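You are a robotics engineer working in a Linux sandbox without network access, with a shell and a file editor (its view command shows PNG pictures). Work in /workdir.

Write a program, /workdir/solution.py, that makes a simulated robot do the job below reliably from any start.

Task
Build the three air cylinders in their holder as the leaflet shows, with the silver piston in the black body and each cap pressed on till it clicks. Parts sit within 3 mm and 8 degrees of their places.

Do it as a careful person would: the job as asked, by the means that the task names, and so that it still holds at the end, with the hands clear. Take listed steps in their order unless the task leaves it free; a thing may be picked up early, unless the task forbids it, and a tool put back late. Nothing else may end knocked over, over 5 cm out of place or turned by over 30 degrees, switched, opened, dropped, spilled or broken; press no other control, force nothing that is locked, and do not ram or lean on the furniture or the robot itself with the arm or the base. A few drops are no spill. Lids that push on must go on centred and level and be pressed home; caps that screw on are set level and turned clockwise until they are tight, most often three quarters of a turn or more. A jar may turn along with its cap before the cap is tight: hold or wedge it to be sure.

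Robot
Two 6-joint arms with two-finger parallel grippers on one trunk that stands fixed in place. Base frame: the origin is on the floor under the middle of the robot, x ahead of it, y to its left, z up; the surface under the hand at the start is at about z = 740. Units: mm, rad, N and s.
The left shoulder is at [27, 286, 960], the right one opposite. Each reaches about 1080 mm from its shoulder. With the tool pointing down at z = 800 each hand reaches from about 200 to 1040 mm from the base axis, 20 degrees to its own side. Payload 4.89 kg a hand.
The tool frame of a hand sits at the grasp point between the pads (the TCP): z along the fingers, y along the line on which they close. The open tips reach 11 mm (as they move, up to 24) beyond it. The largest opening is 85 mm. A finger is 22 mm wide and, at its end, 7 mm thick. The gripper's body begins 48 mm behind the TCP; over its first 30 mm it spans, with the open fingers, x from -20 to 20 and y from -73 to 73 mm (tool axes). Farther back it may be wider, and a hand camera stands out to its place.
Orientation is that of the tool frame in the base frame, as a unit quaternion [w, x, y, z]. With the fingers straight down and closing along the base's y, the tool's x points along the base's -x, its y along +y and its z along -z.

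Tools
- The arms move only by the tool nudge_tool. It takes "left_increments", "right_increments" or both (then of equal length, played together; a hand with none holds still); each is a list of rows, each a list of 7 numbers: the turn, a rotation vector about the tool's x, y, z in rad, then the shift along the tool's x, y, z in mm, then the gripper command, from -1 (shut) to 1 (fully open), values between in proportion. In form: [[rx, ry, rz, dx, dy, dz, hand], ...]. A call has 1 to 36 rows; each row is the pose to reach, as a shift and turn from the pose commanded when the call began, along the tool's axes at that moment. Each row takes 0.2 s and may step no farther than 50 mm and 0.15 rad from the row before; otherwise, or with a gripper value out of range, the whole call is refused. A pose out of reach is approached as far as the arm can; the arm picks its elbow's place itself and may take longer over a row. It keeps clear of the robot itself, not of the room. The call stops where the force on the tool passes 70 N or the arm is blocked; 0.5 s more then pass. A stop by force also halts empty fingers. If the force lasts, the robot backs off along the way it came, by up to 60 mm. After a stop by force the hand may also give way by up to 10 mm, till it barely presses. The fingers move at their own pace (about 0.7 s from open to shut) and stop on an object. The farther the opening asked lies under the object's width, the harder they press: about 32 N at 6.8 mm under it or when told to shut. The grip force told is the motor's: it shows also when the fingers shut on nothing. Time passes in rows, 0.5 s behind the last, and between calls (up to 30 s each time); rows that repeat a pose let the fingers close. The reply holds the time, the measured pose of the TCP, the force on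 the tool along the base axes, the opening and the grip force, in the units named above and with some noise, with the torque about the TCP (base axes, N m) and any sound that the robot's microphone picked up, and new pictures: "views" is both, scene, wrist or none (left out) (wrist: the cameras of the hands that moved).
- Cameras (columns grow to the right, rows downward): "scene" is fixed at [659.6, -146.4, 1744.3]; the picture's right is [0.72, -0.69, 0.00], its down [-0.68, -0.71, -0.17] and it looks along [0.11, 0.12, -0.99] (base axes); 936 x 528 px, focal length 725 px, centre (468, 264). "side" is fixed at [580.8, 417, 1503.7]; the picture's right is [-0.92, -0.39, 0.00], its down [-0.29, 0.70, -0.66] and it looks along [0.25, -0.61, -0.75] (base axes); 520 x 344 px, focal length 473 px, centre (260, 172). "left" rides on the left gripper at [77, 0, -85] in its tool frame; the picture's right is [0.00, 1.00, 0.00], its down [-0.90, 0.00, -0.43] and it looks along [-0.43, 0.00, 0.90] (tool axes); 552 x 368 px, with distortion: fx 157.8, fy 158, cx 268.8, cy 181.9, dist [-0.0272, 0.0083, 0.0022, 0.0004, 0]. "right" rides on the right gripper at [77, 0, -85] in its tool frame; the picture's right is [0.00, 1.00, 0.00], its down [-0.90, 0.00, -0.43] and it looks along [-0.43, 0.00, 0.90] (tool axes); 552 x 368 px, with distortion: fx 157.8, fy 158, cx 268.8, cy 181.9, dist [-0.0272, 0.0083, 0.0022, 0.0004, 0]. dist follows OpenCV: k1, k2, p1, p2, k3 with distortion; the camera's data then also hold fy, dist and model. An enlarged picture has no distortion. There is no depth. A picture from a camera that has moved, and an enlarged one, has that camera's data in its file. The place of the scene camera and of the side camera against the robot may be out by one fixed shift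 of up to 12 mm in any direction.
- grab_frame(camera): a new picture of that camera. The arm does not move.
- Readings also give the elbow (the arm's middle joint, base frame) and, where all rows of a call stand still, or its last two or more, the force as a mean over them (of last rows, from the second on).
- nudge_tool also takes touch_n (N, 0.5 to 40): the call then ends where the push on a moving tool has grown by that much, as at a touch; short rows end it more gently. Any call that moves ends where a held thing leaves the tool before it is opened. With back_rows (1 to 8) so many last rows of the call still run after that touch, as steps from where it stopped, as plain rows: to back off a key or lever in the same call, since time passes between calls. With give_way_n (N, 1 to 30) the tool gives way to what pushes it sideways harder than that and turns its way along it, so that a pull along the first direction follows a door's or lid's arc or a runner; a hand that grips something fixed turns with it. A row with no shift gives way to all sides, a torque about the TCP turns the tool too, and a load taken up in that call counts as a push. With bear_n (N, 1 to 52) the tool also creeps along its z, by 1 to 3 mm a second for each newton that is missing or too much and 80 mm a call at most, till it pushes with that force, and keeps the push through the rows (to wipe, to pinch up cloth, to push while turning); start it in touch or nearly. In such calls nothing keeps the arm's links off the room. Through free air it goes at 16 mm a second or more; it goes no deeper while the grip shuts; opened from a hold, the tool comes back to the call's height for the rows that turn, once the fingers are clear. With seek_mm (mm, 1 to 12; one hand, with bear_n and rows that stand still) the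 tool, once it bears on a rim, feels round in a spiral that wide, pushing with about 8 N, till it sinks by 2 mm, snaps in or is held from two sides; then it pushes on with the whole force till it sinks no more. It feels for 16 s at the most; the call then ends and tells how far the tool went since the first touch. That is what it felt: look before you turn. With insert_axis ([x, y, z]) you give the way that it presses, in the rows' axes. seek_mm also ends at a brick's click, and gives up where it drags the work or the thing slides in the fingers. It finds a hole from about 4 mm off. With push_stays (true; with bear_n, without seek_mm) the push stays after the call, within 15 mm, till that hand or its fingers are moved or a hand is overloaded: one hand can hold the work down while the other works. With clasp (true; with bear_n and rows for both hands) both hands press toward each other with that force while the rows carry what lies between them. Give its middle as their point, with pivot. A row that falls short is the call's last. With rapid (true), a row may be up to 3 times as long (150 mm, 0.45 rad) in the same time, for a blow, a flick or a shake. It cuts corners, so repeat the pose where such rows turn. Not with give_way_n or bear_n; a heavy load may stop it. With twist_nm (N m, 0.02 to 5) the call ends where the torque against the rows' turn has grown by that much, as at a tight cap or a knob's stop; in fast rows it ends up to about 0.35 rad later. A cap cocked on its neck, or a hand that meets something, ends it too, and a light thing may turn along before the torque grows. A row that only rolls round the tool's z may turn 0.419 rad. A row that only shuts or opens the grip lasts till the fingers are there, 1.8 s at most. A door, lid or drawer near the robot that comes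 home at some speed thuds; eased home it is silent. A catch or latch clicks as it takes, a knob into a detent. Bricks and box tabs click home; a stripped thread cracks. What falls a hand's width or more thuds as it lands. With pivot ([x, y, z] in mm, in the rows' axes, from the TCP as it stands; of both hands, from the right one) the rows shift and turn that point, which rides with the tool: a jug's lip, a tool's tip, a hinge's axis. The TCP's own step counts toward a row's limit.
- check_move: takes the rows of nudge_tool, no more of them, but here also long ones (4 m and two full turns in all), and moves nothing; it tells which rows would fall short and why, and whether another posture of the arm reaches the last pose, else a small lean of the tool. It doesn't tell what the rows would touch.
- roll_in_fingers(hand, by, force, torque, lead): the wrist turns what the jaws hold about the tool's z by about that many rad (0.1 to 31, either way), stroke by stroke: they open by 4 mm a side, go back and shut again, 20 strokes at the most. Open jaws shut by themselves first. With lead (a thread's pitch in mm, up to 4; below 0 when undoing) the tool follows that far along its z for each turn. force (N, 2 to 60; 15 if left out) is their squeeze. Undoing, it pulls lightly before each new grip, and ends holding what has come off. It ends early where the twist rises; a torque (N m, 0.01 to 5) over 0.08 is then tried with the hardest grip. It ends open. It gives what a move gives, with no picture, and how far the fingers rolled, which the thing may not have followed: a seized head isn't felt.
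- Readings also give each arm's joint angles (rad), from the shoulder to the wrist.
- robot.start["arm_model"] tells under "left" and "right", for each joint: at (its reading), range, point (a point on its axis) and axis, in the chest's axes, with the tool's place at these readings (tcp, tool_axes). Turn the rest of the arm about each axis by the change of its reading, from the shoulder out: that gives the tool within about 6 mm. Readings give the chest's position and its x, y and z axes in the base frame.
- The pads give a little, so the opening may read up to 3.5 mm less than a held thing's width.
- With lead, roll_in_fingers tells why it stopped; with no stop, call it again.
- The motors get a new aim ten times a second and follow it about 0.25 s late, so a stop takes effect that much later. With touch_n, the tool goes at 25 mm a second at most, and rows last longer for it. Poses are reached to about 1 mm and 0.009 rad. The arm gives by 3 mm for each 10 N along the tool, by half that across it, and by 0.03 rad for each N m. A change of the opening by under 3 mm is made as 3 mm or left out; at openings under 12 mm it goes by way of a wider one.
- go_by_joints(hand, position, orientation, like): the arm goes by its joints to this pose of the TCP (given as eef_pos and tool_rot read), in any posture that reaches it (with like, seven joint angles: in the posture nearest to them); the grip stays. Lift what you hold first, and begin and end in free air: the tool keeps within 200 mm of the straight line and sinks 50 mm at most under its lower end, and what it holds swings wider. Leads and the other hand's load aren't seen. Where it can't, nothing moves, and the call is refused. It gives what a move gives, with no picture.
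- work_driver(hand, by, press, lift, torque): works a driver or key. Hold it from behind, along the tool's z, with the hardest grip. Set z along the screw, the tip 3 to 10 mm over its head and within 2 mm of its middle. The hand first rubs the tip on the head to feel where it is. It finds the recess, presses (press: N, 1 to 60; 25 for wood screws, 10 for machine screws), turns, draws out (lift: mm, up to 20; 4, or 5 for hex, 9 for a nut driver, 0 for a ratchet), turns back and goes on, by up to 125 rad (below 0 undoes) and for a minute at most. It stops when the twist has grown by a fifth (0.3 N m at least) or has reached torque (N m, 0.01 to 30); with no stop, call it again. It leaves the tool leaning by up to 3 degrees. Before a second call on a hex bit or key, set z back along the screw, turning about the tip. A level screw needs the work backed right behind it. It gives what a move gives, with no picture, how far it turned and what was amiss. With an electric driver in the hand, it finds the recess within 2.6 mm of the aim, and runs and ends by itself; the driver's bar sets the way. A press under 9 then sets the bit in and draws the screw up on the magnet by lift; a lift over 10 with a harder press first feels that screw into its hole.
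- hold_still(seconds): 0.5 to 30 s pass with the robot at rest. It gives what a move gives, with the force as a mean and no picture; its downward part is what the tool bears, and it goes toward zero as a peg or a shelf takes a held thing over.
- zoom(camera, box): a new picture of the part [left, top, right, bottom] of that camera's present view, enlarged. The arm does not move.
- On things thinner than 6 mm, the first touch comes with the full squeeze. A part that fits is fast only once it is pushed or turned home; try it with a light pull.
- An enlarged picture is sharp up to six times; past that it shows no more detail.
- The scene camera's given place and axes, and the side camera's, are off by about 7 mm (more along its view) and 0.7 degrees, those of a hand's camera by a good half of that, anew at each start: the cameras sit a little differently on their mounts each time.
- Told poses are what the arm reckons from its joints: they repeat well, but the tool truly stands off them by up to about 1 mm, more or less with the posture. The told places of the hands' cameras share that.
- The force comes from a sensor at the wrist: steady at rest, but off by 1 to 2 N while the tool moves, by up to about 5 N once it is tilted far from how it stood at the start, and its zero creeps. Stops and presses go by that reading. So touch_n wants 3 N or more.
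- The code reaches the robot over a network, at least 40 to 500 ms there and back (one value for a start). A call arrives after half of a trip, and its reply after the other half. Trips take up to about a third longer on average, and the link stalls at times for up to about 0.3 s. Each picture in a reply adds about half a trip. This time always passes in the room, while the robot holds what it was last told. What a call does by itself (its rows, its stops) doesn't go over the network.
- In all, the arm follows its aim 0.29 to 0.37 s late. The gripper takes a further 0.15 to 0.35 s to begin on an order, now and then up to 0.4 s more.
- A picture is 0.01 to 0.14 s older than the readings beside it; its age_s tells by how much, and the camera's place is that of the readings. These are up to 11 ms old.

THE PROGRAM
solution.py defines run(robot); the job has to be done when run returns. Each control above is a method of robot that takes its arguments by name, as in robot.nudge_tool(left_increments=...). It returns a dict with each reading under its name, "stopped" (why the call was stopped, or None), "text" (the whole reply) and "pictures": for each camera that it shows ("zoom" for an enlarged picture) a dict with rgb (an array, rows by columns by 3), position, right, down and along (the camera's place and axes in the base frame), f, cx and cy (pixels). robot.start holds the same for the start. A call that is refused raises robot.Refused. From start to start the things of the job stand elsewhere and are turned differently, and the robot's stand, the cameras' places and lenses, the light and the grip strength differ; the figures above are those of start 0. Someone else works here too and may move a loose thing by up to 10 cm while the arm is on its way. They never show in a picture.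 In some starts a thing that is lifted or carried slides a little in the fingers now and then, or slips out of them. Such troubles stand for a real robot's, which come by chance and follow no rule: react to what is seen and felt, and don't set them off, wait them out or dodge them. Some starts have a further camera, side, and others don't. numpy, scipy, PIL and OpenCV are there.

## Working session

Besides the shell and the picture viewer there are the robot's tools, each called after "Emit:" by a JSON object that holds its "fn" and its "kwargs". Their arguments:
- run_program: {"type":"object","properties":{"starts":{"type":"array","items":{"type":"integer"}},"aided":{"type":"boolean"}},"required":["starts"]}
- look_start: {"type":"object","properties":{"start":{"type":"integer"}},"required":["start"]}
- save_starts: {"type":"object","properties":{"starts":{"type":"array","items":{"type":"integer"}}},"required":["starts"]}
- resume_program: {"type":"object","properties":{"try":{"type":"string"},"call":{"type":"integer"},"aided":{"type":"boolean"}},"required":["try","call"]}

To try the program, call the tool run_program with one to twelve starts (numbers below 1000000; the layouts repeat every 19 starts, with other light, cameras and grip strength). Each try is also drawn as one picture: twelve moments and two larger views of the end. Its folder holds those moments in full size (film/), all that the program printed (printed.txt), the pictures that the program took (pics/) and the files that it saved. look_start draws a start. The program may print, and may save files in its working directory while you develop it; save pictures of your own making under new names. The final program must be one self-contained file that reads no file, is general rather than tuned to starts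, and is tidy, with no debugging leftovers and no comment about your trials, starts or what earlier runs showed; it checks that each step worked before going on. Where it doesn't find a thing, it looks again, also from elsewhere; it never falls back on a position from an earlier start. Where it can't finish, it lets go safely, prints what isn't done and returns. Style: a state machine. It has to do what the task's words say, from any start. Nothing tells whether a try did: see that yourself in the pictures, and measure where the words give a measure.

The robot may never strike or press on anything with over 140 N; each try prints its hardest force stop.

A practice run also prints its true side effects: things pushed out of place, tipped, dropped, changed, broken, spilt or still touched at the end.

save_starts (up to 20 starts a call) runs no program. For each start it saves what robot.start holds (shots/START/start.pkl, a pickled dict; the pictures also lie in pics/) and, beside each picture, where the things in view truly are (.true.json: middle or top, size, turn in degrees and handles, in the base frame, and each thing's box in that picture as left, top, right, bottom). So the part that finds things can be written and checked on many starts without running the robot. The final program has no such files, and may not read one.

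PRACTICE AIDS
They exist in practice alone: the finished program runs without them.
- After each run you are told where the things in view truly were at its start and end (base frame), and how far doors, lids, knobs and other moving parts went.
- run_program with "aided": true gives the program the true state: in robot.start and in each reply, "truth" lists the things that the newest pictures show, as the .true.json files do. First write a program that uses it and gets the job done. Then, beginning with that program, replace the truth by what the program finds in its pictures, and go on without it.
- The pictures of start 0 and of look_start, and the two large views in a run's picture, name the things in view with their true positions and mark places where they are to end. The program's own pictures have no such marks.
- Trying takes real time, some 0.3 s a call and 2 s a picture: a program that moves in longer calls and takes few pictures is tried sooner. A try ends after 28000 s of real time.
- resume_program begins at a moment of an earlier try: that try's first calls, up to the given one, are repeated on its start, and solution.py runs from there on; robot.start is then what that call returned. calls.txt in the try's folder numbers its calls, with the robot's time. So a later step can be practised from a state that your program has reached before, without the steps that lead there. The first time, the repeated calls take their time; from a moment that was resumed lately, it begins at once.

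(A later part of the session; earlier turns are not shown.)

```bash
cd /workdir; cat src/a_vision.py | head -520
```

```text
"""Builds three air cylinders in their holder: bodies, pistons, springs, caps.

The scene camera gives a rough map. Each hand camera is calibrated on the holder's rings and then
measures the parts on the table, in the fingers and in the holder by fitting their outlines.
Lengths are in mm, angles in rad, forces in N; places are in the base frame unless said otherwise.
"""

import functools
import itertools
import math
from dataclasses import dataclass, replace
from enum import Enum, auto

import cv2
import numpy as np
from scipy import ndimage
from scipy.optimize import least_squares
from scipy.spatial.transform import Rotation

AHEAD, LEFT, UP = np.eye(3)
TABLE_Z = 740.0
WORK_AREA = np.array([[560.0, -720.0], [1100.0, 420.0]])


# ------------------------------------------------------------------------------------ geometry

def unit(v):
    v = np.asarray(v, float)
    return v / np.maximum(np.linalg.norm(v, axis=-1, keepdims=True), 1e-9)


def turn(rotvec):
    return Rotation.from_rotvec(rotvec).as_matrix()


def wrapped(angle):
    return (angle + math.pi) % (2 * math.pi) - math.pi


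def at_height(point, z):
    return np.array([point[0], point[1], z])


def circle(count):
    angles = (np.arange(count) + 0.5) * 2 * math.pi / count
    return np.stack([np.cos(angles), np.sin(angles), 0 * angles], 1)


def grid(*axes):
    return np.stack(np.meshgrid(*axes, indexing="ij"), -1).astype(float)


def spread(radius, step):
    count = round(radius / step)
    return np.arange(-count, count + 1) * step


def tool_axes(yaw, lean=0.0):
    """Fingers down, camera behind them, their tips swung forward by lean."""
    return turn(UP * yaw) @ turn(-LEFT * lean) @ np.diag([-1.0, 1.0, -1.0])


def tip_reach(gap):
    """How far the fingertips stand beyond the TCP."""
    return float(np.interp(gap, [0, 14, 30, 40, 50, 60, 85], [24.4, 24.4, 23.5, 22.5, 21.0, 18.9, 11.2]))


def finger_boxes(gap):
    """Pads, brackets, links and housing as (low corner, high corner) in the tool frame."""
    inner, tip = gap / 2, tip_reach(gap)
    half = np.array([[(-11.5, inner - 0.8, -20), (11.5, inner + 8, tip + 0.7)],
                     [(-9, inner + 5, -40), (9, inner + 15, tip - 7)],
                     [(-15, inner - 0.8, -70), (15, inner + 38, tip - 35)],
                     [(-25, 0, -200), (25, 75, -45)]])
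    return np.concatenate([half, half * [1, -1, 1]])


# ----------------------------------------------------------------------------------- the parts

@dataclass(frozen=True, eq=False)
class Kind:
    """A round part. Heights count from its foot."""
    name: str
    paint: str
    radius: float
    height: float
    solids: tuple           # (inner radius, outer radius, from, to): what blocks the view
    rims: tuple             # (radius, height) of the circular edges
    walls: tuple            # (radius, from, to) of the cylinders that draw a silhouette
    blur: float = 0.08      # how far the edges in a picture stray from that outline
    grip_width: float = 0.0
    grip_height: float = 0.0    # lowest corner of the fingers
    entry_z: float = 0.0        # foot when it first meets its mate
    release_z: float = 0.0      # foot when the fingers can bring it no deeper
    home_z: float = 0.0         # foot in the finished cylinder
    turning_grip: float = 0.0   # where the fingers take it when it has fallen over
    lying_tilt: float = math.pi / 2


def body_kind(paint, bore):
    return Kind(f"{paint} body", paint, 20, 25,
                solids=((16.8, 19.4, 0.5, 24.5), (bore + 1, 19.4, 0.5, 20.7), (0, 19.4, 0.6, 4)),
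                rims=((20, 0.5), (20, 24.4), (16, 24.4), (bore, 20)), walls=((20, 0.5, 24.4),),
                grip_width=40, grip_height=12.5, entry_z=759, release_z=750, home_z=750, turning_grip=19)


def piston_kind(paint, head):
    return Kind(f"{paint} piston", paint, head, 40,
                solids=((0, head - 0.4, 0.4, 5.7), (0, 4.7, 5, 37), (0, 3.9, 36, 39.8)),
                rims=((head, 0.3), (head, 6), (4.1, 40)), walls=((5, 7, 37), (head, 0.5, 5.5)),
                grip_width=10, grip_height=24.5, entry_z=771, release_z=754, home_z=754, turning_grip=30,
                lying_tilt=math.pi / 2 + (head - 5) / 35)


BODIES = (body_kind("red", 10.5), body_kind("black", 8.5), body_kind("silver", 10.5))
BLACK_PISTON, SILVER_PISTON = piston_kind("black", 10), piston_kind("silver", 8)
SPRING = Kind("spring", "wire", 7.3, 16, solids=((6.3, 6.9, 1.2, 14.7),),
              rims=((7.25, 1.0), (7.25, 14.9), (6.0, 14.9)), walls=((7.2, 1, 15),), blur=0.2,
              grip_width=14.5, grip_height=6, entry_z=794, release_z=769, home_z=760, turning_grip=16)
CAP = Kind("cap", "blue", 20, 15, solids=((6.5, 19.2, 4.3, 14.7),),
           rims=((19.8, 15), (5.8, 14.5), (20, 4), (15.8, 0.4)), walls=((20, 4, 15),),
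           grip_width=40, grip_height=6, entry_z=794, release_z=772.5, home_z=771, turning_grip=16)
COILS = replace(SPRING, rims=tuple((7.0, z) for z in np.linspace(0.9, 15.1, 9)), walls=(),
                solids=((5.5, 6.7, 0.6, 15.4),))
STACK = Kind("filled ring", "", 28, 45, solids=((0, 28, 0, 36), (0, 8, 0, 45)), rims=((28, 0),), walls=())
STRAY = Kind("unknown thing", "", 15, 20, solids=((0, 15, 0, 20),), rims=((15, 0),), walls=(),
             grip_width=30, grip_height=10)
RING = Kind("ring", "silver", 27, 9, solids=((21.5, 26.5, 0, 8),), rims=((20.58, 7.6), (26.98, 8.4)), walls=())


@dataclass(eq=False)
class Part:
    kind: Kind
    foot: np.ndarray
    axis: np.ndarray = None
    score: float = 0.0

    def __post_init__(self):
        self.axis = UP if self.axis is None else unit(self.axis)

    @property
    def centre(self):
        return self.foot + self.axis * self.kind.height / 2

    @property
    def tilt(self):
        return math.atan2(math.hypot(*self.axis[:2]), self.axis[2])

    @property
    def lowest(self):
        slope = math.sin(self.tilt)
        return min(self.foot[2] + z * self.axis[2] - radius * slope for radius, z in self.kind.rims) - 0.4

    @property
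    def highest(self):
        return self.centre[2] + (self.kind.height / 2 * abs(self.axis[2]) + self.kind.radius * math.sin(self.tilt))

    @property
    def stands(self):
        return self.tilt < 0.1 and self.foot[2] < TABLE_Z + 4

    @property
    def spine(self):
        return self.foot + np.linspace(0.1, 0.9, 5)[:, None] * self.kind.height * self.axis

    def overlaps(self, other):
        """Whether the two would pass through each other by more than a little."""
        return all(b.distance(a.spine).min() < min(solid[1] for solid in a.kind.solids) - 2.5
                   for a, b in ((self, other), (other, self)))

    def width_along(self, direction):
        return self.kind.height if abs(self.axis @ direction) > 0.7 else self.kind.grip_width

    def flipped(self):
        return replace(self, foot=self.foot + self.axis * self.kind.height, axis=-self.axis)

    def resting_at(self, point):
        """A copy with its centre over the point and its lowest edge at the point's height."""
        return self.moved(point - at_height(self.centre, self.lowest))

    def moved(self, shift=0.0, rotation=np.eye(3)):
        """A copy, turned about its centre and shifted."""
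        axis = rotation @ self.axis
        return replace(self, foot=self.centre + shift - axis * self.kind.height / 2, axis=axis)

    def distance(self, points):
        """From the points to the part with its holes filled; below zero inside it."""
        offset = points - self.foot
        along = offset @ self.axis
        across = np.linalg.norm(offset - along[..., None] * self.axis, axis=-1)
        return np.min([np.maximum(across - outer, np.maximum(low - along, along - high)) - 0.5
                       for _, outer, low, high in self.kind.solids], 0)

    def hides(self, points, eye):
        start, ray = points - self.foot, unit(eye - points)
        start_z, ray_z = start @ self.axis, ray @ self.axis
        ray_z = np.where(abs(ray_z) < 1e-6, 1e-6, ray_z)
        start, ray = start - start_z[:, None] * self.axis, ray - ray_z[:, None] * self.axis
        a, b, c = (ray * ray).sum(1) + 1e-12, (start * ray).sum(1), (start * start).sum(1)
        hidden = np.zeros(len(points), bool)
        for inner, outer, low, high in self.kind.solids:
            enter, leave = np.maximum(np.sort([(low - start_z) / ray_z, (high - start_z) / ray_z], 0), 0)
            t = np.stack([enter, leave, np.clip(-b / a, enter, leave)])
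            squares = (a * t + 2 * b) * t + c
            hidden |= (leave > enter) & (squares.min(0) < outer ** 2) & (squares.max(0) > inner ** 2)
        return hidden

    def frame(self, eye):
        """Own axes as rows: toward the eye, sideways, along the part."""
        side = unit(np.cross(self.axis, eye - self.foot + 1e-3))
        return np.stack([np.cross(side, self.axis), side, self.axis])

    def outline(self, view, step, others=()):
        """The edge points that the view shows, and their normals in the picture."""
        frame = self.frame(view.position)
        eye = frame @ (view.position - self.foot)
        points, tangents = [], []
        for radius, z in self.kind.rims:
            spokes = circle(max(12, int(2 * math.pi * radius / step)))
            points.append(radius * spokes + z * UP)
            tangents.append(np.cross(UP, spokes))
        for (radius, low, high), side in itertools.product(self.kind.walls, (1, -1)):
            if eye[0] > 1.2 * radius:
                count, cosine = int((high - low) * unit(eye)[0] / step), radius / eye[0]
                heights = np.linspace(low, high, count + 2)[1:-1, None]
                points.append(radius * np.array([cosine, side * math.sqrt(1 - cosine ** 2), 0]) + heights * UP)
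                tangents.append(np.tile(UP, (count, 1)))
        points, tangents = np.vstack(points) @ frame + self.foot, np.vstack(tangents) @ frame
        seen = view.shows(points, (self, *others))
        points, tangents = points[seen], tangents[seen]
        along = unit(view.project(points + 0.1 * tangents) - view.project(points))
        return points, np.stack([along[:, 1], -along[:, 0]], 1)

    def filling(self, view):
        """Points inside the part's material that the view covers."""
        points = np.vstack([circle(12) * (inner + outer) / 2 + z * UP
                            for inner, outer, low, high in self.kind.solids
                            for z in np.linspace(low, high, 5)[1:-1]])
        points = points @ self.frame(view.position) + self.foot
        return points[view.shows(points)]


@dataclass
class Holder:
    """The plate with three rings; seat 0 is the left one."""
    x: float
    y: float
    yaw: float
    PITCH = 70.0
    FLOOR_Z = 750.0
    RIM_Z = 758.4

    @property
    def centre(self):
        return np.array([self.x, self.y, self.FLOOR_Z])

    def ring(self, seat):
        return Part(RING, self.centre + turn(UP * self.yaw) @ LEFT * self.PITCH * (1 - seat))

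    def rings(self):
        return [self.ring(seat) for seat in range(3)]

    def outside(self, points):
        """Level distance from the plate and its two screw tabs."""
        local = abs((points - self.centre) @ turn(UP * self.yaw))[..., :2]
        return np.minimum((local - [36, 112]).max(-1), (local - [14, 137]).max(-1))

    def distance(self, points):
        plate = np.maximum(self.outside(points), points[..., 2] - self.FLOOR_Z - 1)
        return np.min([plate] + [ring.distance(points) for ring in self.rings()], 0)


@dataclass
class Leaflet:
    """An A3 card that leans back on a thin base, given by the middle of its lower edge."""
    x: float
    y: float
    yaw: float
    HALF_WIDTH = 210.0
    LEAN = 0.52
    EDGE_Z = 746.0

    @property
    def axes(self):
        """Columns: into the card, to the left, up its face."""
        return turn(UP * self.yaw) @ turn(LEFT * self.LEAN)

    def local(self, points):
        return (points - [self.x, self.y, self.EDGE_Z]) @ self.axes

    def distance(self, points):
        """To the card and the space behind it."""
        local = self.local(points)
        return np.maximum(-local[..., 0], abs(local[..., 1]) - self.HALF_WIDTH)

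    def hides(self, points, eye):
        points, eye = self.local(points), self.local(eye)
        crossing = eye + (points - eye) * (eye[0] / (eye[0] - points[..., :1]))
        return (points[..., 0] > 0) & (abs(crossing[..., 1]) < self.HALF_WIDTH) & (crossing[..., 2] > 0)


# -------------------------------------------------------------------------------------- vision

OPPONENT_COLOURS = np.array([[0.58, 0.58, 0.58], [1.6, -1.6, 0.0], [0.6, 0.6, -1.2]], np.float32)
FAINT_EDGE = 0.05


def sample(image, pixels):
    pixels = np.asarray(pixels, np.float32)
    if pixels.size == 0:
        return np.zeros(pixels.shape[:-1] + image.shape[2:], image.dtype)
    values = cv2.remap(image, pixels.reshape(-1, pixels.shape[-2], 2), None, cv2.INTER_LINEAR,
                       borderMode=cv2.BORDER_REPLICATE)
    return values.reshape(pixels.shape[:-1] + image.shape[2:])


def opponent(rgb):
    return np.sqrt(rgb.astype(np.float32) + 4) @ OPPONENT_COLOURS.T


def edge_tensor(image, sigma):
    """Per pixel: the edge energy, and its share in the two doubled-angle directions."""
    image = cv2.GaussianBlur(image, (0, 0), sigma)
    gx, gy = (cv2.Sobel(image, -1, *order) * (sigma / 8) for order in ((1, 0), (0, 1)))
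    return np.dstack([(gx * gx + gy * gy).sum(2), (gx * gx - gy * gy).sum(2), 2 * (gx * gy).sum(2)])


def aligned(tensor, normals):
    """Edge energy across the normals less that along them."""
    return (tensor[..., 1] * (normals[:, 0] ** 2 - normals[:, 1] ** 2)
            + tensor[..., 2] * 2 * normals[:, 0] * normals[:, 1])


def hue_of(rgb):
    return np.log((rgb[..., ::2] + 8.0) / (rgb[..., 1:2] + 8.0))


def has_hue(rgb, hue):
    return (abs(hue_of(rgb) - hue) < [0.11, 0.13]).all(-1)


class View:
    """A picture without distortion and the pose of its camera."""

    def __init__(self, picture, correction=np.zeros(6), hand=None):
        self.rgb, self.focal = picture["rgb"], picture["f"]
        self.middle = np.array([picture["cx"], picture["cy"]])
        self.told_position = np.array(picture["position"], float)
        axes = np.stack([picture["right"], picture["down"], picture["along"]], 1)
        self.told_axes = Rotation.from_matrix(axes).as_matrix()
        self.hand = hand
        self.tensors = {}
        self.grain = max(0.04, 1.3 * math.sqrt(np.percentile(self.tensor(1)[..., 0], 25)))
        self.correct(correction)

    def correct(self, correction):
        """Applies a shift and a turn along the camera's own axes."""
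        self.position = self.told_position + self.told_axes @ correction[:3]
        self.axes = self.told_axes @ turn(correction[3:])

    def project(self, points):
        local = (points - self.position) @ self.axes
        return local[..., :2] / np.maximum(local[..., 2:], 1e-3) * self.focal + self.middle

    def pixels_per_mm(self, point):
        return self.focal / ((point - self.position) @ self.axes[:, 2])

    def colours(self, points):
        return sample(self.rgb, self.project(points)).astype(np.float32)

    def tensor(self, sigma):
        sigma = max(1.0, round(sigma * 2) / 2)
        if sigma not in self.tensors:
            self.tensors[sigma] = edge_tensor(opponent(self.rgb), sigma)
        return self.tensors[sigma]

    def coverage(self, point, radius):
        """The share of a level circle round the point that is in sight."""
        return self.shows(point + circle(12) * radius).mean()

    def shows(self, points, blockers=()):
        pixels = self.project(points)
        seen = ((pixels > 2) & (pixels < np.array(self.rgb.shape[1::-1]) - 3)).all(-1)
        for blocker in blockers:
            seen &= ~blocker.hides(points, self.position)
        if self.hand is not None:
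            position, axes, gap = self.hand
            eye, rays = (self.position - position) @ axes, (points - self.position) @ axes + 1e-9
            for corners in finger_boxes(gap):
                a, b = (corners[0] - eye) / rays, (corners[1] - eye) / rays
                enter, leave = np.minimum(a, b).max(-1), np.maximum(a, b).min(-1)
                seen &= ~((enter < leave) & (enter < 1) & (leave > 0))
        return seen


def search(part, views, shifts, blur, others=(), handicap=0.0):
    """The copy of the part, among those shifted so, whose outline lies best on edges; scored -1 to 1."""
    scores = np.zeros(len(shifts)) - handicap
    for view in views:
        points, normals = part.outline(view, 1.5, others)
        if len(points) >= 12:
            tensor = view.tensor(blur * view.pixels_per_mm(part.centre))
            tensor = sample(tensor, view.project(points + shifts[:, None]))
            scores += (aligned(tensor, normals) / (tensor[..., 0] + FAINT_EDGE ** 2)).mean(1) / len(views)
    return replace(part.moved(shifts[scores.argmax()]), score=float(scores.max()))


def search_level(part, views, radius, step, others=()):
    shifts = grid(spread(radius, step), spread(radius, step), [0]).reshape(-1, 3)
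    blur = 0.3 if part.kind is COILS else step / 2
    return search(part, views, shifts, blur, others, handicap=0.04 * np.linalg.norm(shifts, axis=1) / radius)


def nearest_edges(view, points, normals, span):
    """For each outline point the edge pixel across it, within about span mm, and the edge's strength."""
    scale = view.pixels_per_mm(points.mean(0))
    steps, pixels = spread(span * scale + 1, 0.5), view.project(points)
    tensor = sample(view.tensor(1), pixels + steps[:, None, None] * normals)
    energy = np.maximum(tensor[..., 0] + aligned(tensor, normals), 0) / 2
    strength = np.sqrt(energy)
    before, here, after = strength[:-2], strength[1:-1], strength[2:]
    peaks = (here >= before) & (here > after) & (energy > 0.72 * tensor[..., 0])[1:-1]
    merit = peaks * np.sqrt(here) * np.exp(-(steps[1:-1, None] / (span * scale)) ** 2)
    best = merit.argmax(0), np.arange(len(points))
    curvature = np.minimum(before - 2 * here + after, -1e-9)[best]
    offset = steps[1:-1][best[0]] + 0.25 * np.clip((before - after)[best] / curvature, -1, 1)
    return pixels + offset[:, None] * normals, (peaks * here)[best]


def softened(errors, tolerance):
    """Errors whose squares grow only in proportion beyond the tolerance."""
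    return errors / (1 + (errors / tolerance) ** 2) ** 0.25


def refine(part, views, freedoms, others=()):
    """Fits the outline to the edges. Each row of freedoms is a likely shift and turn of the part."""
    def posed(amounts):
        motion = amounts @ freedoms
        return part.moved(motion[:3], turn(motion[3:]))

    amounts = np.zeros(len(freedoms))
    for span in (1.2, 0.7, 0.5):
        now, matches = posed(amounts), []
        for view in views:
            points, normals = now.outline(view, 0.6, others)
            if len(points) >= 12:
                edges, strength = nearest_edges(view, points, normals, span)
                weights = strength / (strength + 3 * view.grain) / math.sqrt(len(points) / 10) / part.kind.blur
                matches.append((view, points - now.centre, normals, edges, weights))

        def misfit(change):
            motion, errors = change @ freedoms, [amounts + change]
            for view, spokes, normals, edges, weights in matches:
                pixels = view.project(spokes @ turn(motion[3:]).T + now.centre + motion[:3])
                gaps = ((pixels - edges) * normals).sum(1) / view.pixels_per_mm(now.centre)
                errors.append(softened(gaps, span / 3) * weights)
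            return np.concatenate(errors)

        amounts = amounts + least_squares(misfit, 0 * amounts).x
    return scored(posed(amounts), views, others)


def scored(part, views, others=()):
    """A copy whose score is the share of its outline that runs on sharp edges."""
    shares = []
    for view in views:
        points, normals = part.outline(view, 0.8, others)
        if len(points) < 12:
            shares.append(0.0)
            continue
        scale = view.pixels_per_mm(part.centre)
        slack = 0.4 + 0.6 / scale
        edges, strength = nearest_edges(view, points, normals, slack)
        near = np.linalg.norm(edges - view.project(points), axis=1) < slack * scale
        shares.append(np.mean(near * np.clip((strength - 1.8 * view.grain) / 0.1, 0, 1)))
    return replace(part, score=float(np.mean(shares)) * (1.2 if part.kind is SPRING else 1))


def shift_freedoms(level, upward):
    return np.diag([level, level, upward, 0, 0, 0])[:3]


def paint_share(part, view, ground):
    """How much of the part's area looks like its paint, next to a table of the colour ground; 0 to 1."""
    points = part.filling(view)
    if len(points) < 8:
        return 0.0
    red, green, blue = (view.colours(points) + 4).T / (ground[:, None] + 4)
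    is_red, is_blue = (red > 1.7 * green) & (red > 0.5), (blue > 1.8 * red) & (blue > 0.7)
    plain = ~is_red & ~is_blue
    dark = plain & (np.maximum(green, blue) < 0.42)
    busy = sample(view.tensor(1), view.project(points))[:, 0] > 0.35 ** 2
    metal = plain.mean() * min(1, 2 * np.mean(~dark))
    return float({"red": is_red.mean(), "blue": is_blue.mean(), "black": dark.mean(),
                  "silver": metal * min(1, 2.5 * np.mean(busy | (red > 1.06 * green) | (green > 1.2))),
                  "wire": metal * min(1, 1.3 * busy.mean())}[part.kind.paint])


def find_holder(view, middle, half_size, step, yaws):
    """The best row of three bright rings whose centre lies in this area, and its contrast."""
    plane = grid(*(m + spread(h + 110, step) for m, h in zip(middle, half_size)), [Holder.RIM_Z])[:, :, 0]
    inside = (abs(plane[..., :2] - middle) <= half_size).all(-1)
    image = np.log(view.colours(plane)[..., 0] + 10)
    radii = np.linalg.norm(grid(spread(34, step), spread(34, step)), axis=-1)

    def band(inner, outer):
        kernel = ((radii >= inner) & (radii < outer)).astype(np.float32)
        return cv2.filter2D(image, -1, kernel / kernel.sum())

    rings = band(21.5, 26.5) - np.maximum(band(0, 18), band(29, 33))
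    found = []
    for yaw in yaws:
        pitch = Holder.PITCH / step * np.array([-math.sin(yaw), math.cos(yaw)])
        row = (rings + ndimage.shift(rings, pitch, order=1) + ndimage.shift(rings, -pitch, order=1))[inside] / 3
        found.append((Holder(*plane[inside][row.argmax(), :2], yaw), float(row.max())))
    return max(found, key=lambda pair: pair[1])


def find_leaflet(view, holder):
    """The card behind the holder, by the step from table to paper along its lower edge and corners."""
```

```bash
cd /workdir; sed -n 520,721p src/a_vision.py; cat src/b_arm.py
```

```text
    """The card behind the holder, by the step from table to paper along its lower edge and corners."""
    width = Leaflet.HALF_WIDTH
    border = [(0, y, 0) for y in spread(width - 10, 20)]
    border += [(0, side * width, z) for side in (1, -1) for z in range(15, 100, 10)]
    inward = np.array([UP if z == 0 else -np.sign(y) * LEFT for _, y, z in border])
    places = grid(holder.x + np.arange(40, 260, 3), holder.y + spread(200, 4), [Leaflet.EDGE_Z]).reshape(-1, 1, 3)
    found = []
    for yaw in holder.yaw + spread(0.24, 0.02):
        axes = Leaflet(0, 0, yaw).axes
        paper, table = (np.log(view.colours(places + (border + side * 4 * inward) @ axes.T)[..., 0] + 10)
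                        for side in (1, -1))
        contrast = np.clip(paper - table, -0.4, 0.4).mean(1)
        found.append((contrast.max(), Leaflet(*places[contrast.argmax(), 0, :2], yaw)))
    return max(found, key=lambda pair: pair[0])[1]


def table_hue(view, holder):
    """The table's hue in this camera, taken next to the holder."""
    points = grid(holder.x + spread(80, 4), holder.y + spread(180, 4), [TABLE_Z]).reshape(-1, 3)
    points = points[view.shows(points) & (holder.outside(points) > 8)]
    return np.median(hue_of(view.colours(points)), 0)


def edge_map(view, earlier=None):
    """A millimetre grid just above the table where the view covers it, and the edges seen on it.

    With an earlier view from the same place, only the edges that have appeared since then.
    """
    plane = grid(np.arange(*WORK_AREA[:, 0]), np.arange(*WORK_AREA[:, 1]), [TABLE_Z + 12])[:, :, 0]
    seen = view.shows(plane[::4, ::4]).repeat(4, 0).repeat(4, 1)[:len(plane), :plane.shape[1]]
    crop = ndimage.find_objects(seen.astype(int))[0] if seen.any() else np.s_[:4, :4]
    image = opponent(view.colours(plane[crop]))
    tensor = edge_tensor(image, 1.5)
    if earlier is not None:
        change = edge_tensor(image - opponent(earlier.colours(plane[crop])), 1.5)
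        tensor *= change[..., :1] > 0.5 * tensor[..., :1]
    return plane[crop], tensor * seen[crop][..., None]


def peaks(image, spacing, least):
    return (image == ndimage.maximum_filter(image, spacing)) & (image > least)


def round_spots(view):
    """Places where edges run round a small or a large circle, with that circle's radius."""
    plane, tensor = edge_map(view)
    flow = tensor[..., 1:] / (tensor[..., :1] + 4 * FAINT_EDGE ** 2)
    down, right = np.mgrid[-25:26, -25:26]
    spots = []
    for inner, outer in ((4, 10), (18, 22)):
        band = (np.hypot(down, right) >= inner) & (np.hypot(down, right) <= outer)
        kernel = band * np.exp(2j * np.arctan2(down, right)) / band.sum()
        roundness = cv2.filter2D(flow[..., 0], -1, kernel.real) + cv2.filter2D(flow[..., 1], -1, kernel.imag)
        spots += [(point, outer) for point in plane[peaks(roundness, 17, 0.12)]]
    return spots


def busy_spots(plane, tensor, known, eye):
    """The middles of the patches of edges that are neither a straight line nor one of the known parts."""
    flow = tensor / (tensor[..., :1] + 0.3 ** 2)
    unexplained = flow[..., 0] > 0.15
    for part, shift in itertools.product(known, circle(4) * 4):
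        unexplained[unexplained] = ~part.moved(shift).hides(plane[unexplained], eye)
    flow *= unexplained[..., None]
    busy = cv2.GaussianBlur(flow[..., 0], (0, 0), 4) > 0.25
    density = cv2.GaussianBlur(flow[..., 0], (0, 0), 8)[busy]
    labels, points, flow, spots = ndimage.label(busy)[0][busy], plane[busy], flow[busy], []
    while labels.any():
        peak = np.argmax(density * (labels > 0))
        patch = (labels == labels[peak]) & (np.linalg.norm(points - points[peak], axis=1) < 45)
        total, *directed = flow[patch].sum(0)
        if total > 200 and math.hypot(*directed) < 0.85 * total:
            spots.append(np.average(points[patch], 0, flow[patch, 0]))
        labels[patch] = 0
    return spots


def attitudes(kind):
    """Directions of a part's axis; closest together where it lies flat."""
    rings = (0, 1), (0.35, 7), (0.75, 12), (1.2, 16), (kind.lying_tilt, 32), (2.1, 14), (2.65, 8), (math.pi, 1)
    return np.vstack([circle(count) * math.sin(tilt) + UP * math.cos(tilt) for tilt, count in rings])


def settle(part, views, others):
    """From a rough pose to the fitted one, free in place and tilt."""
    across = part.frame(views[0].position)[:2]
    for step, swing in ((1.5, 0.13), (0.7, 0.05)):
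        shifts = grid(spread(2 * step, step), spread(2 * step, step), spread(3 * step, 1.5 * step)).reshape(-1, 3)
        part = max((search(part.moved(0, turn(tilt @ across)), views, shifts, step / 2, others,
                           handicap=0.1 * np.linalg.norm(tilt) + 0.004 * abs(shifts[:, 2]))
                    for tilt in grid(spread(swing, swing), spread(swing, swing)).reshape(-1, 2)),
                   key=lambda guess: guess.score)
    return refine(part, views, np.vstack([shift_freedoms(2, 2), np.c_[0 * across, 0.05 * across]]), others)


def evidence(part, views, others, chance):
    """Grows with the length of outline that a reading explains better than chance would."""
    return (part.score - chance) * math.sqrt(sum(len(part.outline(view, 1, others)[0]) for view in views))


def fit_solid(kind, places, views, others, painted):
    """A body, piston or cap that rests near one of the places, in whatever attitude fits best."""
    def merit(fit):
        return evidence(fit, views, others, 0.25)

    guesses = [search_level(Part(kind, place, axis).resting_at(place), views, 18, 2, others)
               for axis, place in itertools.product(attitudes(kind), places)]
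    guesses.sort(key=lambda guess: -evidence(guess, views, others, 0.1))
    best = max((painted(settle(guess, views, others)) for guess in guesses[:6]),
               key=lambda fit: merit(fit) * (1.15 if fit.stands else 1))
    flipped = best.flipped().resting_at(at_height(best.centre, max(best.lowest, TABLE_Z)))
    return max(best, painted(settle(flipped, views, others)), key=merit)


def fit_spring(places, views, others, painted):
    """A spring that stands or lies near one of the places. Lying, it shows as stripes across its axis."""
    fits = []
    for place in places:
        standing = search_level(Part(SPRING, place), views, 18, 2, others)
        lying = max((search_level(Part(COILS, place, axis).resting_at(place), views, 18, 2, others)
                     for axis in circle(32)[:16]), key=lambda guess: guess.score)
        lying = max((search_level(lying.moved(0, turn(UP * swing)), views, 2, 0.5, others)
                     for swing in spread(0.15, 0.05)), key=lambda guess: guess.score)
        for guess in search_level(standing, views, 2, 0.5, others), replace(lying, kind=SPRING):
            fits.append(painted(refine(guess, views, shift_freedoms(2, 0.5), others)))
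    return max(fits, key=lambda fit: fit.score + 0.1 * fit.tilt)


def best_readings(parts):
    """Of readings that overlap, the one that explains the most."""
    kept = []
    for part in sorted(parts, key=lambda p: -p.score * math.sqrt(p.kind.radius) * (p.score > 0.4) - p.score):
        if not any(part.overlaps(other) for other in kept):
            kept.append(part)
    return kept


@dataclass
class Table:
    """The table as one camera sees it, with the things that stay on it."""
    hue: np.ndarray
    holder: Holder
    leaflet: Leaflet

    def colour(self, view, spot, radius):
        """The colour of the bare table round the spot; None if the spot is not on the table."""
        around = at_height(spot, TABLE_Z) + circle(48) * radius
        around = around[view.shows(around, [self.leaflet]) & (self.holder.outside(around) > 0)]
        colours = view.colours(around)
        bare = has_hue(colours, self.hue)
        if len(around) < 8 or bare.mean() < 0.4 or self.leaflet.hides(spot, view.position):
            return None
        return np.median(colours[bare], 0)

    def standing_parts(self, view, kinds):
        """Upright parts of these kinds on the table, each with a score; overlapping readings are still included."""
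        found = []
        for spot, size in round_spots(view):
            ground = self.colour(view, spot, size + 14)
            if ground is None or self.holder.outside(spot) < 0:
                continue
            for kind in kinds:
                if (kind.radius > 15) != (size > 15):
                    continue
                part = search_level(Part(kind, at_height(spot, TABLE_Z)), [view], 12, 2)
                whole = view.coverage(part.foot, kind.radius) > 0.7
                if whole and self.holder.outside(part.foot) > kind.radius - 10 and part.score > 0.15:
                    if paint_share(part, view, ground) > 0.3:
                        part = refine(search_level(part, [view], 1.5, 0.5), [view], shift_freedoms(2, 0.5))
                        found.append(replace(part, score=part.score * paint_share(part, view, ground)))
        return [part for part in found if part.score > 0.3]

    def strays(self, view, known, earlier=None):
        """Things on the table that are none of the known ones; with an earlier view, also those on the holder."""
        plane, tensor = edge_map(view, earlier)
        if earlier is None:
            tensor[self.holder.outside(plane) < 6] = 0
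        return [Part(STRAY, at_height(spot, TABLE_Z)) for spot in busy_spots(plane, tensor, known, view.position)
                if self.colour(view, spot, 60) is not None]

    def part_at(self, kind, spot, views, others, beneath=()):
        """The best reading of a part of this kind near the spot: on the table, the holder or a thing beneath."""
        grounds = [(view, self.colour(view, spot, 60)) for view in views]
        grounds = [(view, ground) for view, ground in grounds if ground is not None]
        if not grounds:
            return Part(kind, spot)

        def painted(fit):
            return replace(fit, score=fit.score * max(paint_share(fit, *pair) for pair in grounds))

        floors = [TABLE_Z, *(thing.highest for thing in beneath)]
        if self.holder.outside(spot) < kind.radius + 10:
            floors += [Holder.FLOOR_Z, Holder.RIM_Z]
        places = [at_height(spot, z) for z in floors]
        if kind is SPRING:
            best = fit_spring(places, views, others, painted)
        else:
            best = fit_solid(kind, places, views, others, painted)
        if best.tilt < 0.2 and best.lowest < TABLE_Z + 3:
            best = search_level(Part(kind, at_height(best.centre, TABLE_Z)), views, 2, 0.5, others)
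            return painted(refine(best, views, shift_freedoms(2, 1), others))
        return best


def refine_camera(views, holder):
    """One correction for all these hand views of the rings, and the holder as that hand sees it."""
    def ring_feet(values):
        return np.array([ring.foot for ring in Holder(*values[6:]).rings()])

    def solve(values, matches, tolerance):
        def misfit(values):
            feet, errors = ring_feet(values), [values[:3] / 40, values[3:6] / 0.08]
            for view in views:
                view.correct(values[:6])
            for view, seat, points, normals, pixels, weights in matches:
                errors.append(((view.project(feet[seat] + points) - pixels) * normals).sum(1) * weights)
            return np.concatenate(errors)

        values = least_squares(misfit, values, loss="soft_l1", f_scale=tolerance, x_scale="jac").x
        misfit(values)
        return values

    matches, middles = [], np.tile(UP * (Holder.RIM_Z - Holder.FLOOR_Z), (2, 1))
    for view in views:
        rough, _ = find_holder(view, holder.centre[:2], (30, 30), 1, holder.yaw + spread(0.04, 0.02))
        for seat, ring in enumerate(rough.rings()):
            ring = search_level(ring, [view], 6, 1)
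            if ring.score > 0.25:
                matches.append((view, seat, middles, np.eye(2), view.project(ring.foot + middles), 1.0))
    values = solve(np.r_[np.zeros(6), holder.x, holder.y, holder.yaw], matches, 1.0)
    for span in (1.5, 0.9, 0.6, 0.5):
        matches = []
        for view, (seat, ring) in itertools.product(views, enumerate(Holder(*values[6:]).rings())):
            points, normals = ring.outline(view, 1.5)
            if len(points) >= 12:
                edges, strength = nearest_edges(view, points, normals, span)
                matches.append((view, seat, points - ring.foot, normals, edges, strength / (strength + 0.2)))
        values = solve(values, matches, span / 2)
    return values[:6], Holder(*values[6:])


def fit_held(expected, view, side, others=()):
    """The part in the fingers, which may have slid along the pads or turned about the line between them."""
    forward = np.cross(side, UP)

    def fitted(part, level, upward, tilt):
        freedoms = [[*forward * level, 0, 0, 0], [*UP * upward, 0, 0, 0], [*side * 0.3, 0, 0, 0],
                    [0, 0, 0, *side * tilt]]
        return refine(part, [view], np.array(freedoms), others)

    steps = grid(spread(6, 1), spread(12, 1)).reshape(-1, 2)
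    guesses = [search(expected.moved(0, turn(side * tilt)), [view], steps @ [forward, UP], 0.5, others,
                      handicap=0.2 * abs(tilt) + abs(steps) @ [0.025, 0.008]) for tilt in spread(0.56, 0.07)]
    steady = fitted(expected, 0.3, 0.4, 0.003)
    slid = fitted(max(guesses, key=lambda guess: guess.score), 1.0, 2.0, 0.06)
    return slid if slid.score > steady.score + 0.1 else steady


# ---------------------------------------------------------------------------------------- arms

HAND_LENGTH = 242.0
LEAN_RANGE = (-1.15, 0.9)


class Setback(Exception):
    """Something did not go as planned; the job has to take stock again."""


@dataclass(frozen=True, eq=False)
class Pose:
    position: np.ndarray
    yaw: float = 0.0
    lean: float = 0.0

    @property
    def axes(self):
        return tool_axes(self.yaw, self.lean)

    @property
    def wrist(self):
        return self.position - HAND_LENGTH * self.axes[:, 2]

    def shifted(self, shift):
        return replace(self, position=self.position + shift)

    def raised_to(self, z):
        return self.shifted(UP * max(0.0, z - self.position[2]))

    def deviation(self, other):
        """How far the points of a hand stand apart in the two poses, roughly."""
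        return np.linalg.norm(self.position - other.position) + 70 * np.linalg.norm(self.axes - other.axes)

    def steps_to(self, other, step):
        """Poses on the way to the other one, each within one row of the last."""
        count = max(1, math.ceil(np.linalg.norm(other.position - self.position) / step),
                    math.ceil(math.hypot(other.yaw - self.yaw, other.lean - self.lean) / 0.135))
        return [Pose(self.position + share * (other.position - self.position),
                     self.yaw + share * (other.yaw - self.yaw), self.lean + share * (other.lean - self.lean))
                for share in np.arange(1, count + 1) / count]


def in_tool_frame(part, hand):
    return replace(part, foot=(part.foot - hand.position) @ hand.axes, axis=part.axis @ hand.axes)


def in_base_frame(part, hand):
    return replace(part, foot=hand.axes @ part.foot + hand.position, axis=hand.axes @ part.axis)


def righting_lean(held, tilt=0.0):
    """The lean of the hand at which the held part tips forward by tilt."""
    return wrapped(math.atan2(-held.axis[0], -held.axis[2]) - tilt)


def resting_leans(held):
    """The leans at which the held part can be put down, each with a cost: upright, lying, or just as it is."""
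    if held.width_along(LEFT) != held.kind.grip_width:
        return [(45.0, 0.0)]
    options = [(40.0 * abs(way), righting_lean(held, way * held.kind.lying_tilt)) for way in (0, 1, -1)]
    return [(cost, lean) for cost, lean in options if LEAN_RANGE[0] < lean < LEAN_RANGE[1]] + [(200.0, 0.0)]


def setting_pose(held, point, yaw, lean=None):
    """The pose that rests the held part on the point; upright unless a lean is given."""
    pose = Pose(np.zeros(3), yaw, righting_lean(held) if lean is None else lean)
    part = in_base_frame(held, pose)
    return pose.shifted(point - (part.foot if lean is None else at_height(part.centre, part.lowest)))


@functools.cache
def hand_shape(gap):
    camera, wrist = [(55, -25, -125), (102, 25, -75)], [(-42, -42, -290), (42, 42, -100)]
    return np.vstack([grid(*(np.linspace(low, high, math.ceil(abs(high - low) / 12) + 1)
                             for low, high in box.T)).reshape(-1, 3)
                      for box in np.concatenate([finger_boxes(gap), [camera, wrist]])])


def hand_points(pose, gap):
    """Points in the fingers, the housing, the camera and the wrist."""
    return hand_shape(gap) @ pose.axes.T + pose.position


class Arm:
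    FULL_STRETCH = 806.0
    WRIST_LENGTH, SIDE_STEP = 100.0, 134.0
    FULL_GAP = 85.0
    GIVE_PER_NEWTON = 0.53
    MAX_TWIST = 2.5
    ROOM_FOR_OTHER_HAND = 220.0
    ROWS_PER_CALL = 21

    def __init__(self, robot, side):
        self.robot, self.side, self.sign = robot, side, 1 if side == "left" else -1
        start = robot.start
        self.shoulder = np.add(start["chest position"], start["arm_model"][side]["point"][0])
        self.home = Pose(self.shoulder + [340, -90 * self.sign, 20])
        self.read(start)
        self.aim, self.aim_axes = Pose(self.position), self.axes
        self.opening, self.heard_click = self.FULL_GAP, False
        self.lens = start["pictures"][side]
        mounted = View(self.lens)
        self.camera_offset = (mounted.position - self.position) @ self.axes
        self.camera_axes = self.axes.T @ mounted.axes
        self.correction, self.table = np.zeros(6), None

    def read(self, reply):
        w, *xyz = reply[f"{self.side}_tool_rot"]
        self.position = np.array(reply[f"{self.side}_eef_pos"], float)
        self.axes = Rotation.from_quat([*xyz, w]).as_matrix()
        self.gap, self.push = reply[f"{self.side}_finger_gap"], reply[f"{self.side}_contact_force"][2]

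    def listen(self, reply):
        heard = " ".join(line for line in reply["text"].splitlines() if line.startswith("heard"))
        self.heard_click |= "snap" in heard or "click" in heard

    def bearing(self, point):
        return math.atan2(point[1] - self.shoulder[1], point[0] - self.shoulder[0])

    def reaches(self, pose):
        """Whether the arm is long enough and its wrist stays clear of the other hand at home."""
        fingers, wrist = pose.axes[:, 2], pose.wrist - self.shoulder
        if np.linalg.norm((pose.wrist - self.home.position * [1, -1, 1])[:2]) < self.ROOM_FOR_OTHER_HAND:
            return False
        offset = -self.SIDE_STEP * self.sign
        heading = math.atan2(wrist[1], wrist[0]) - math.asin(offset / math.hypot(*wrist[:2]))
        normal = np.array([-math.sin(heading), math.cos(heading), 0])
        stretch = wrist - offset * normal - self.WRIST_LENGTH * unit(np.cross(fingers, normal))
        return np.linalg.norm(stretch) <= self.FULL_STRETCH

    def play(self, poses, **options):
        """Runs the poses as rows. True if a touch, where one was asked for, ended them."""
        for first in range(0, len(poses), self.ROWS_PER_CALL):
            chunk = poses[first:first + self.ROWS_PER_CALL]
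            rows = [[*Rotation.from_matrix(self.aim_axes.T @ pose.axes).as_rotvec().tolist(),
                     *((pose.position - self.aim.position) @ self.aim_axes).tolist(),
                     2 * self.opening / self.FULL_GAP - 1] for pose in chunk]
            reply = self.robot.nudge_tool(**{f"{self.side}_increments": rows}, **options)
            self.read(reply)
            self.listen(reply)
            stop = reply["stopped"]
            if not stop and "out of reach" in reply["text"] and chunk[-1].deviation(self) > 8:
                stop = f"the {self.side} hand fell short of its goal"
            self.follow_aim(min([self.aim, *chunk], key=lambda pose: pose.deviation(self)) if stop else chunk[-1])
            if stop and not options:
                raise Setback(stop)
            if stop:
                return True
        return False

    def follow_aim(self, aim):
        """Rows count from the commanded pose, which is not told but lies close to the measured one."""
        self.aim = replace(aim, position=self.position + np.clip(aim.position - self.position, -0.6, 0.6))
        twist = Rotation.from_matrix(self.axes.T @ aim.axes).as_rotvec()
        self.aim_axes = self.axes @ turn(np.clip(twist, -0.007, 0.007))

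    def move(self, *goals, step=45, **options):
        """Goes through the goals and comes to rest."""
        poses = [pose for last, goal in zip((self.aim, *goals), goals) for pose in last.steps_to(goal, step)]
        return self.play(poses + [goals[-1]], **options)

    def set_fingers(self, opening):
        self.opening = opening
        self.play([self.aim])

    def press_down(self, force, **options):
        """Bears down and eases off again; a push leaves the commanded pose below the hand."""
        if not self.play([self.aim] * 8, bear_n=force, insert_axis=(-UP @ self.aim_axes).tolist(), **options):
            eased, self.aim = self.aim, self.aim.shifted(-UP * self.GIVE_PER_NEWTON * np.clip(self.push, 0, force))
            self.play([eased])

    def look(self, point, half_height):
        """An enlarged picture of what lies within half_height mm of the point."""
        local = ((point - self.position) @ self.axes - self.camera_offset) @ self.camera_axes
        middle = local[:2] / local[2] * self.lens["f"] + [self.lens["cx"], self.lens["cy"]]
        size = np.array(self.lens["rgb"].shape[1::-1])
        half = size / 2 * np.clip(self.lens["f"] * half_height / local[2] / (size[1] / 2), 1 / 6, 0.8)
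        middle = np.clip(middle, half, size - half)
        reply = self.robot.zoom(camera=self.side, box=[int(v) for v in (*(middle - half), *(middle + half))])
        self.listen(reply)
        return View(reply["pictures"]["zoom"], self.correction, (self.position, self.axes, self.gap))
```

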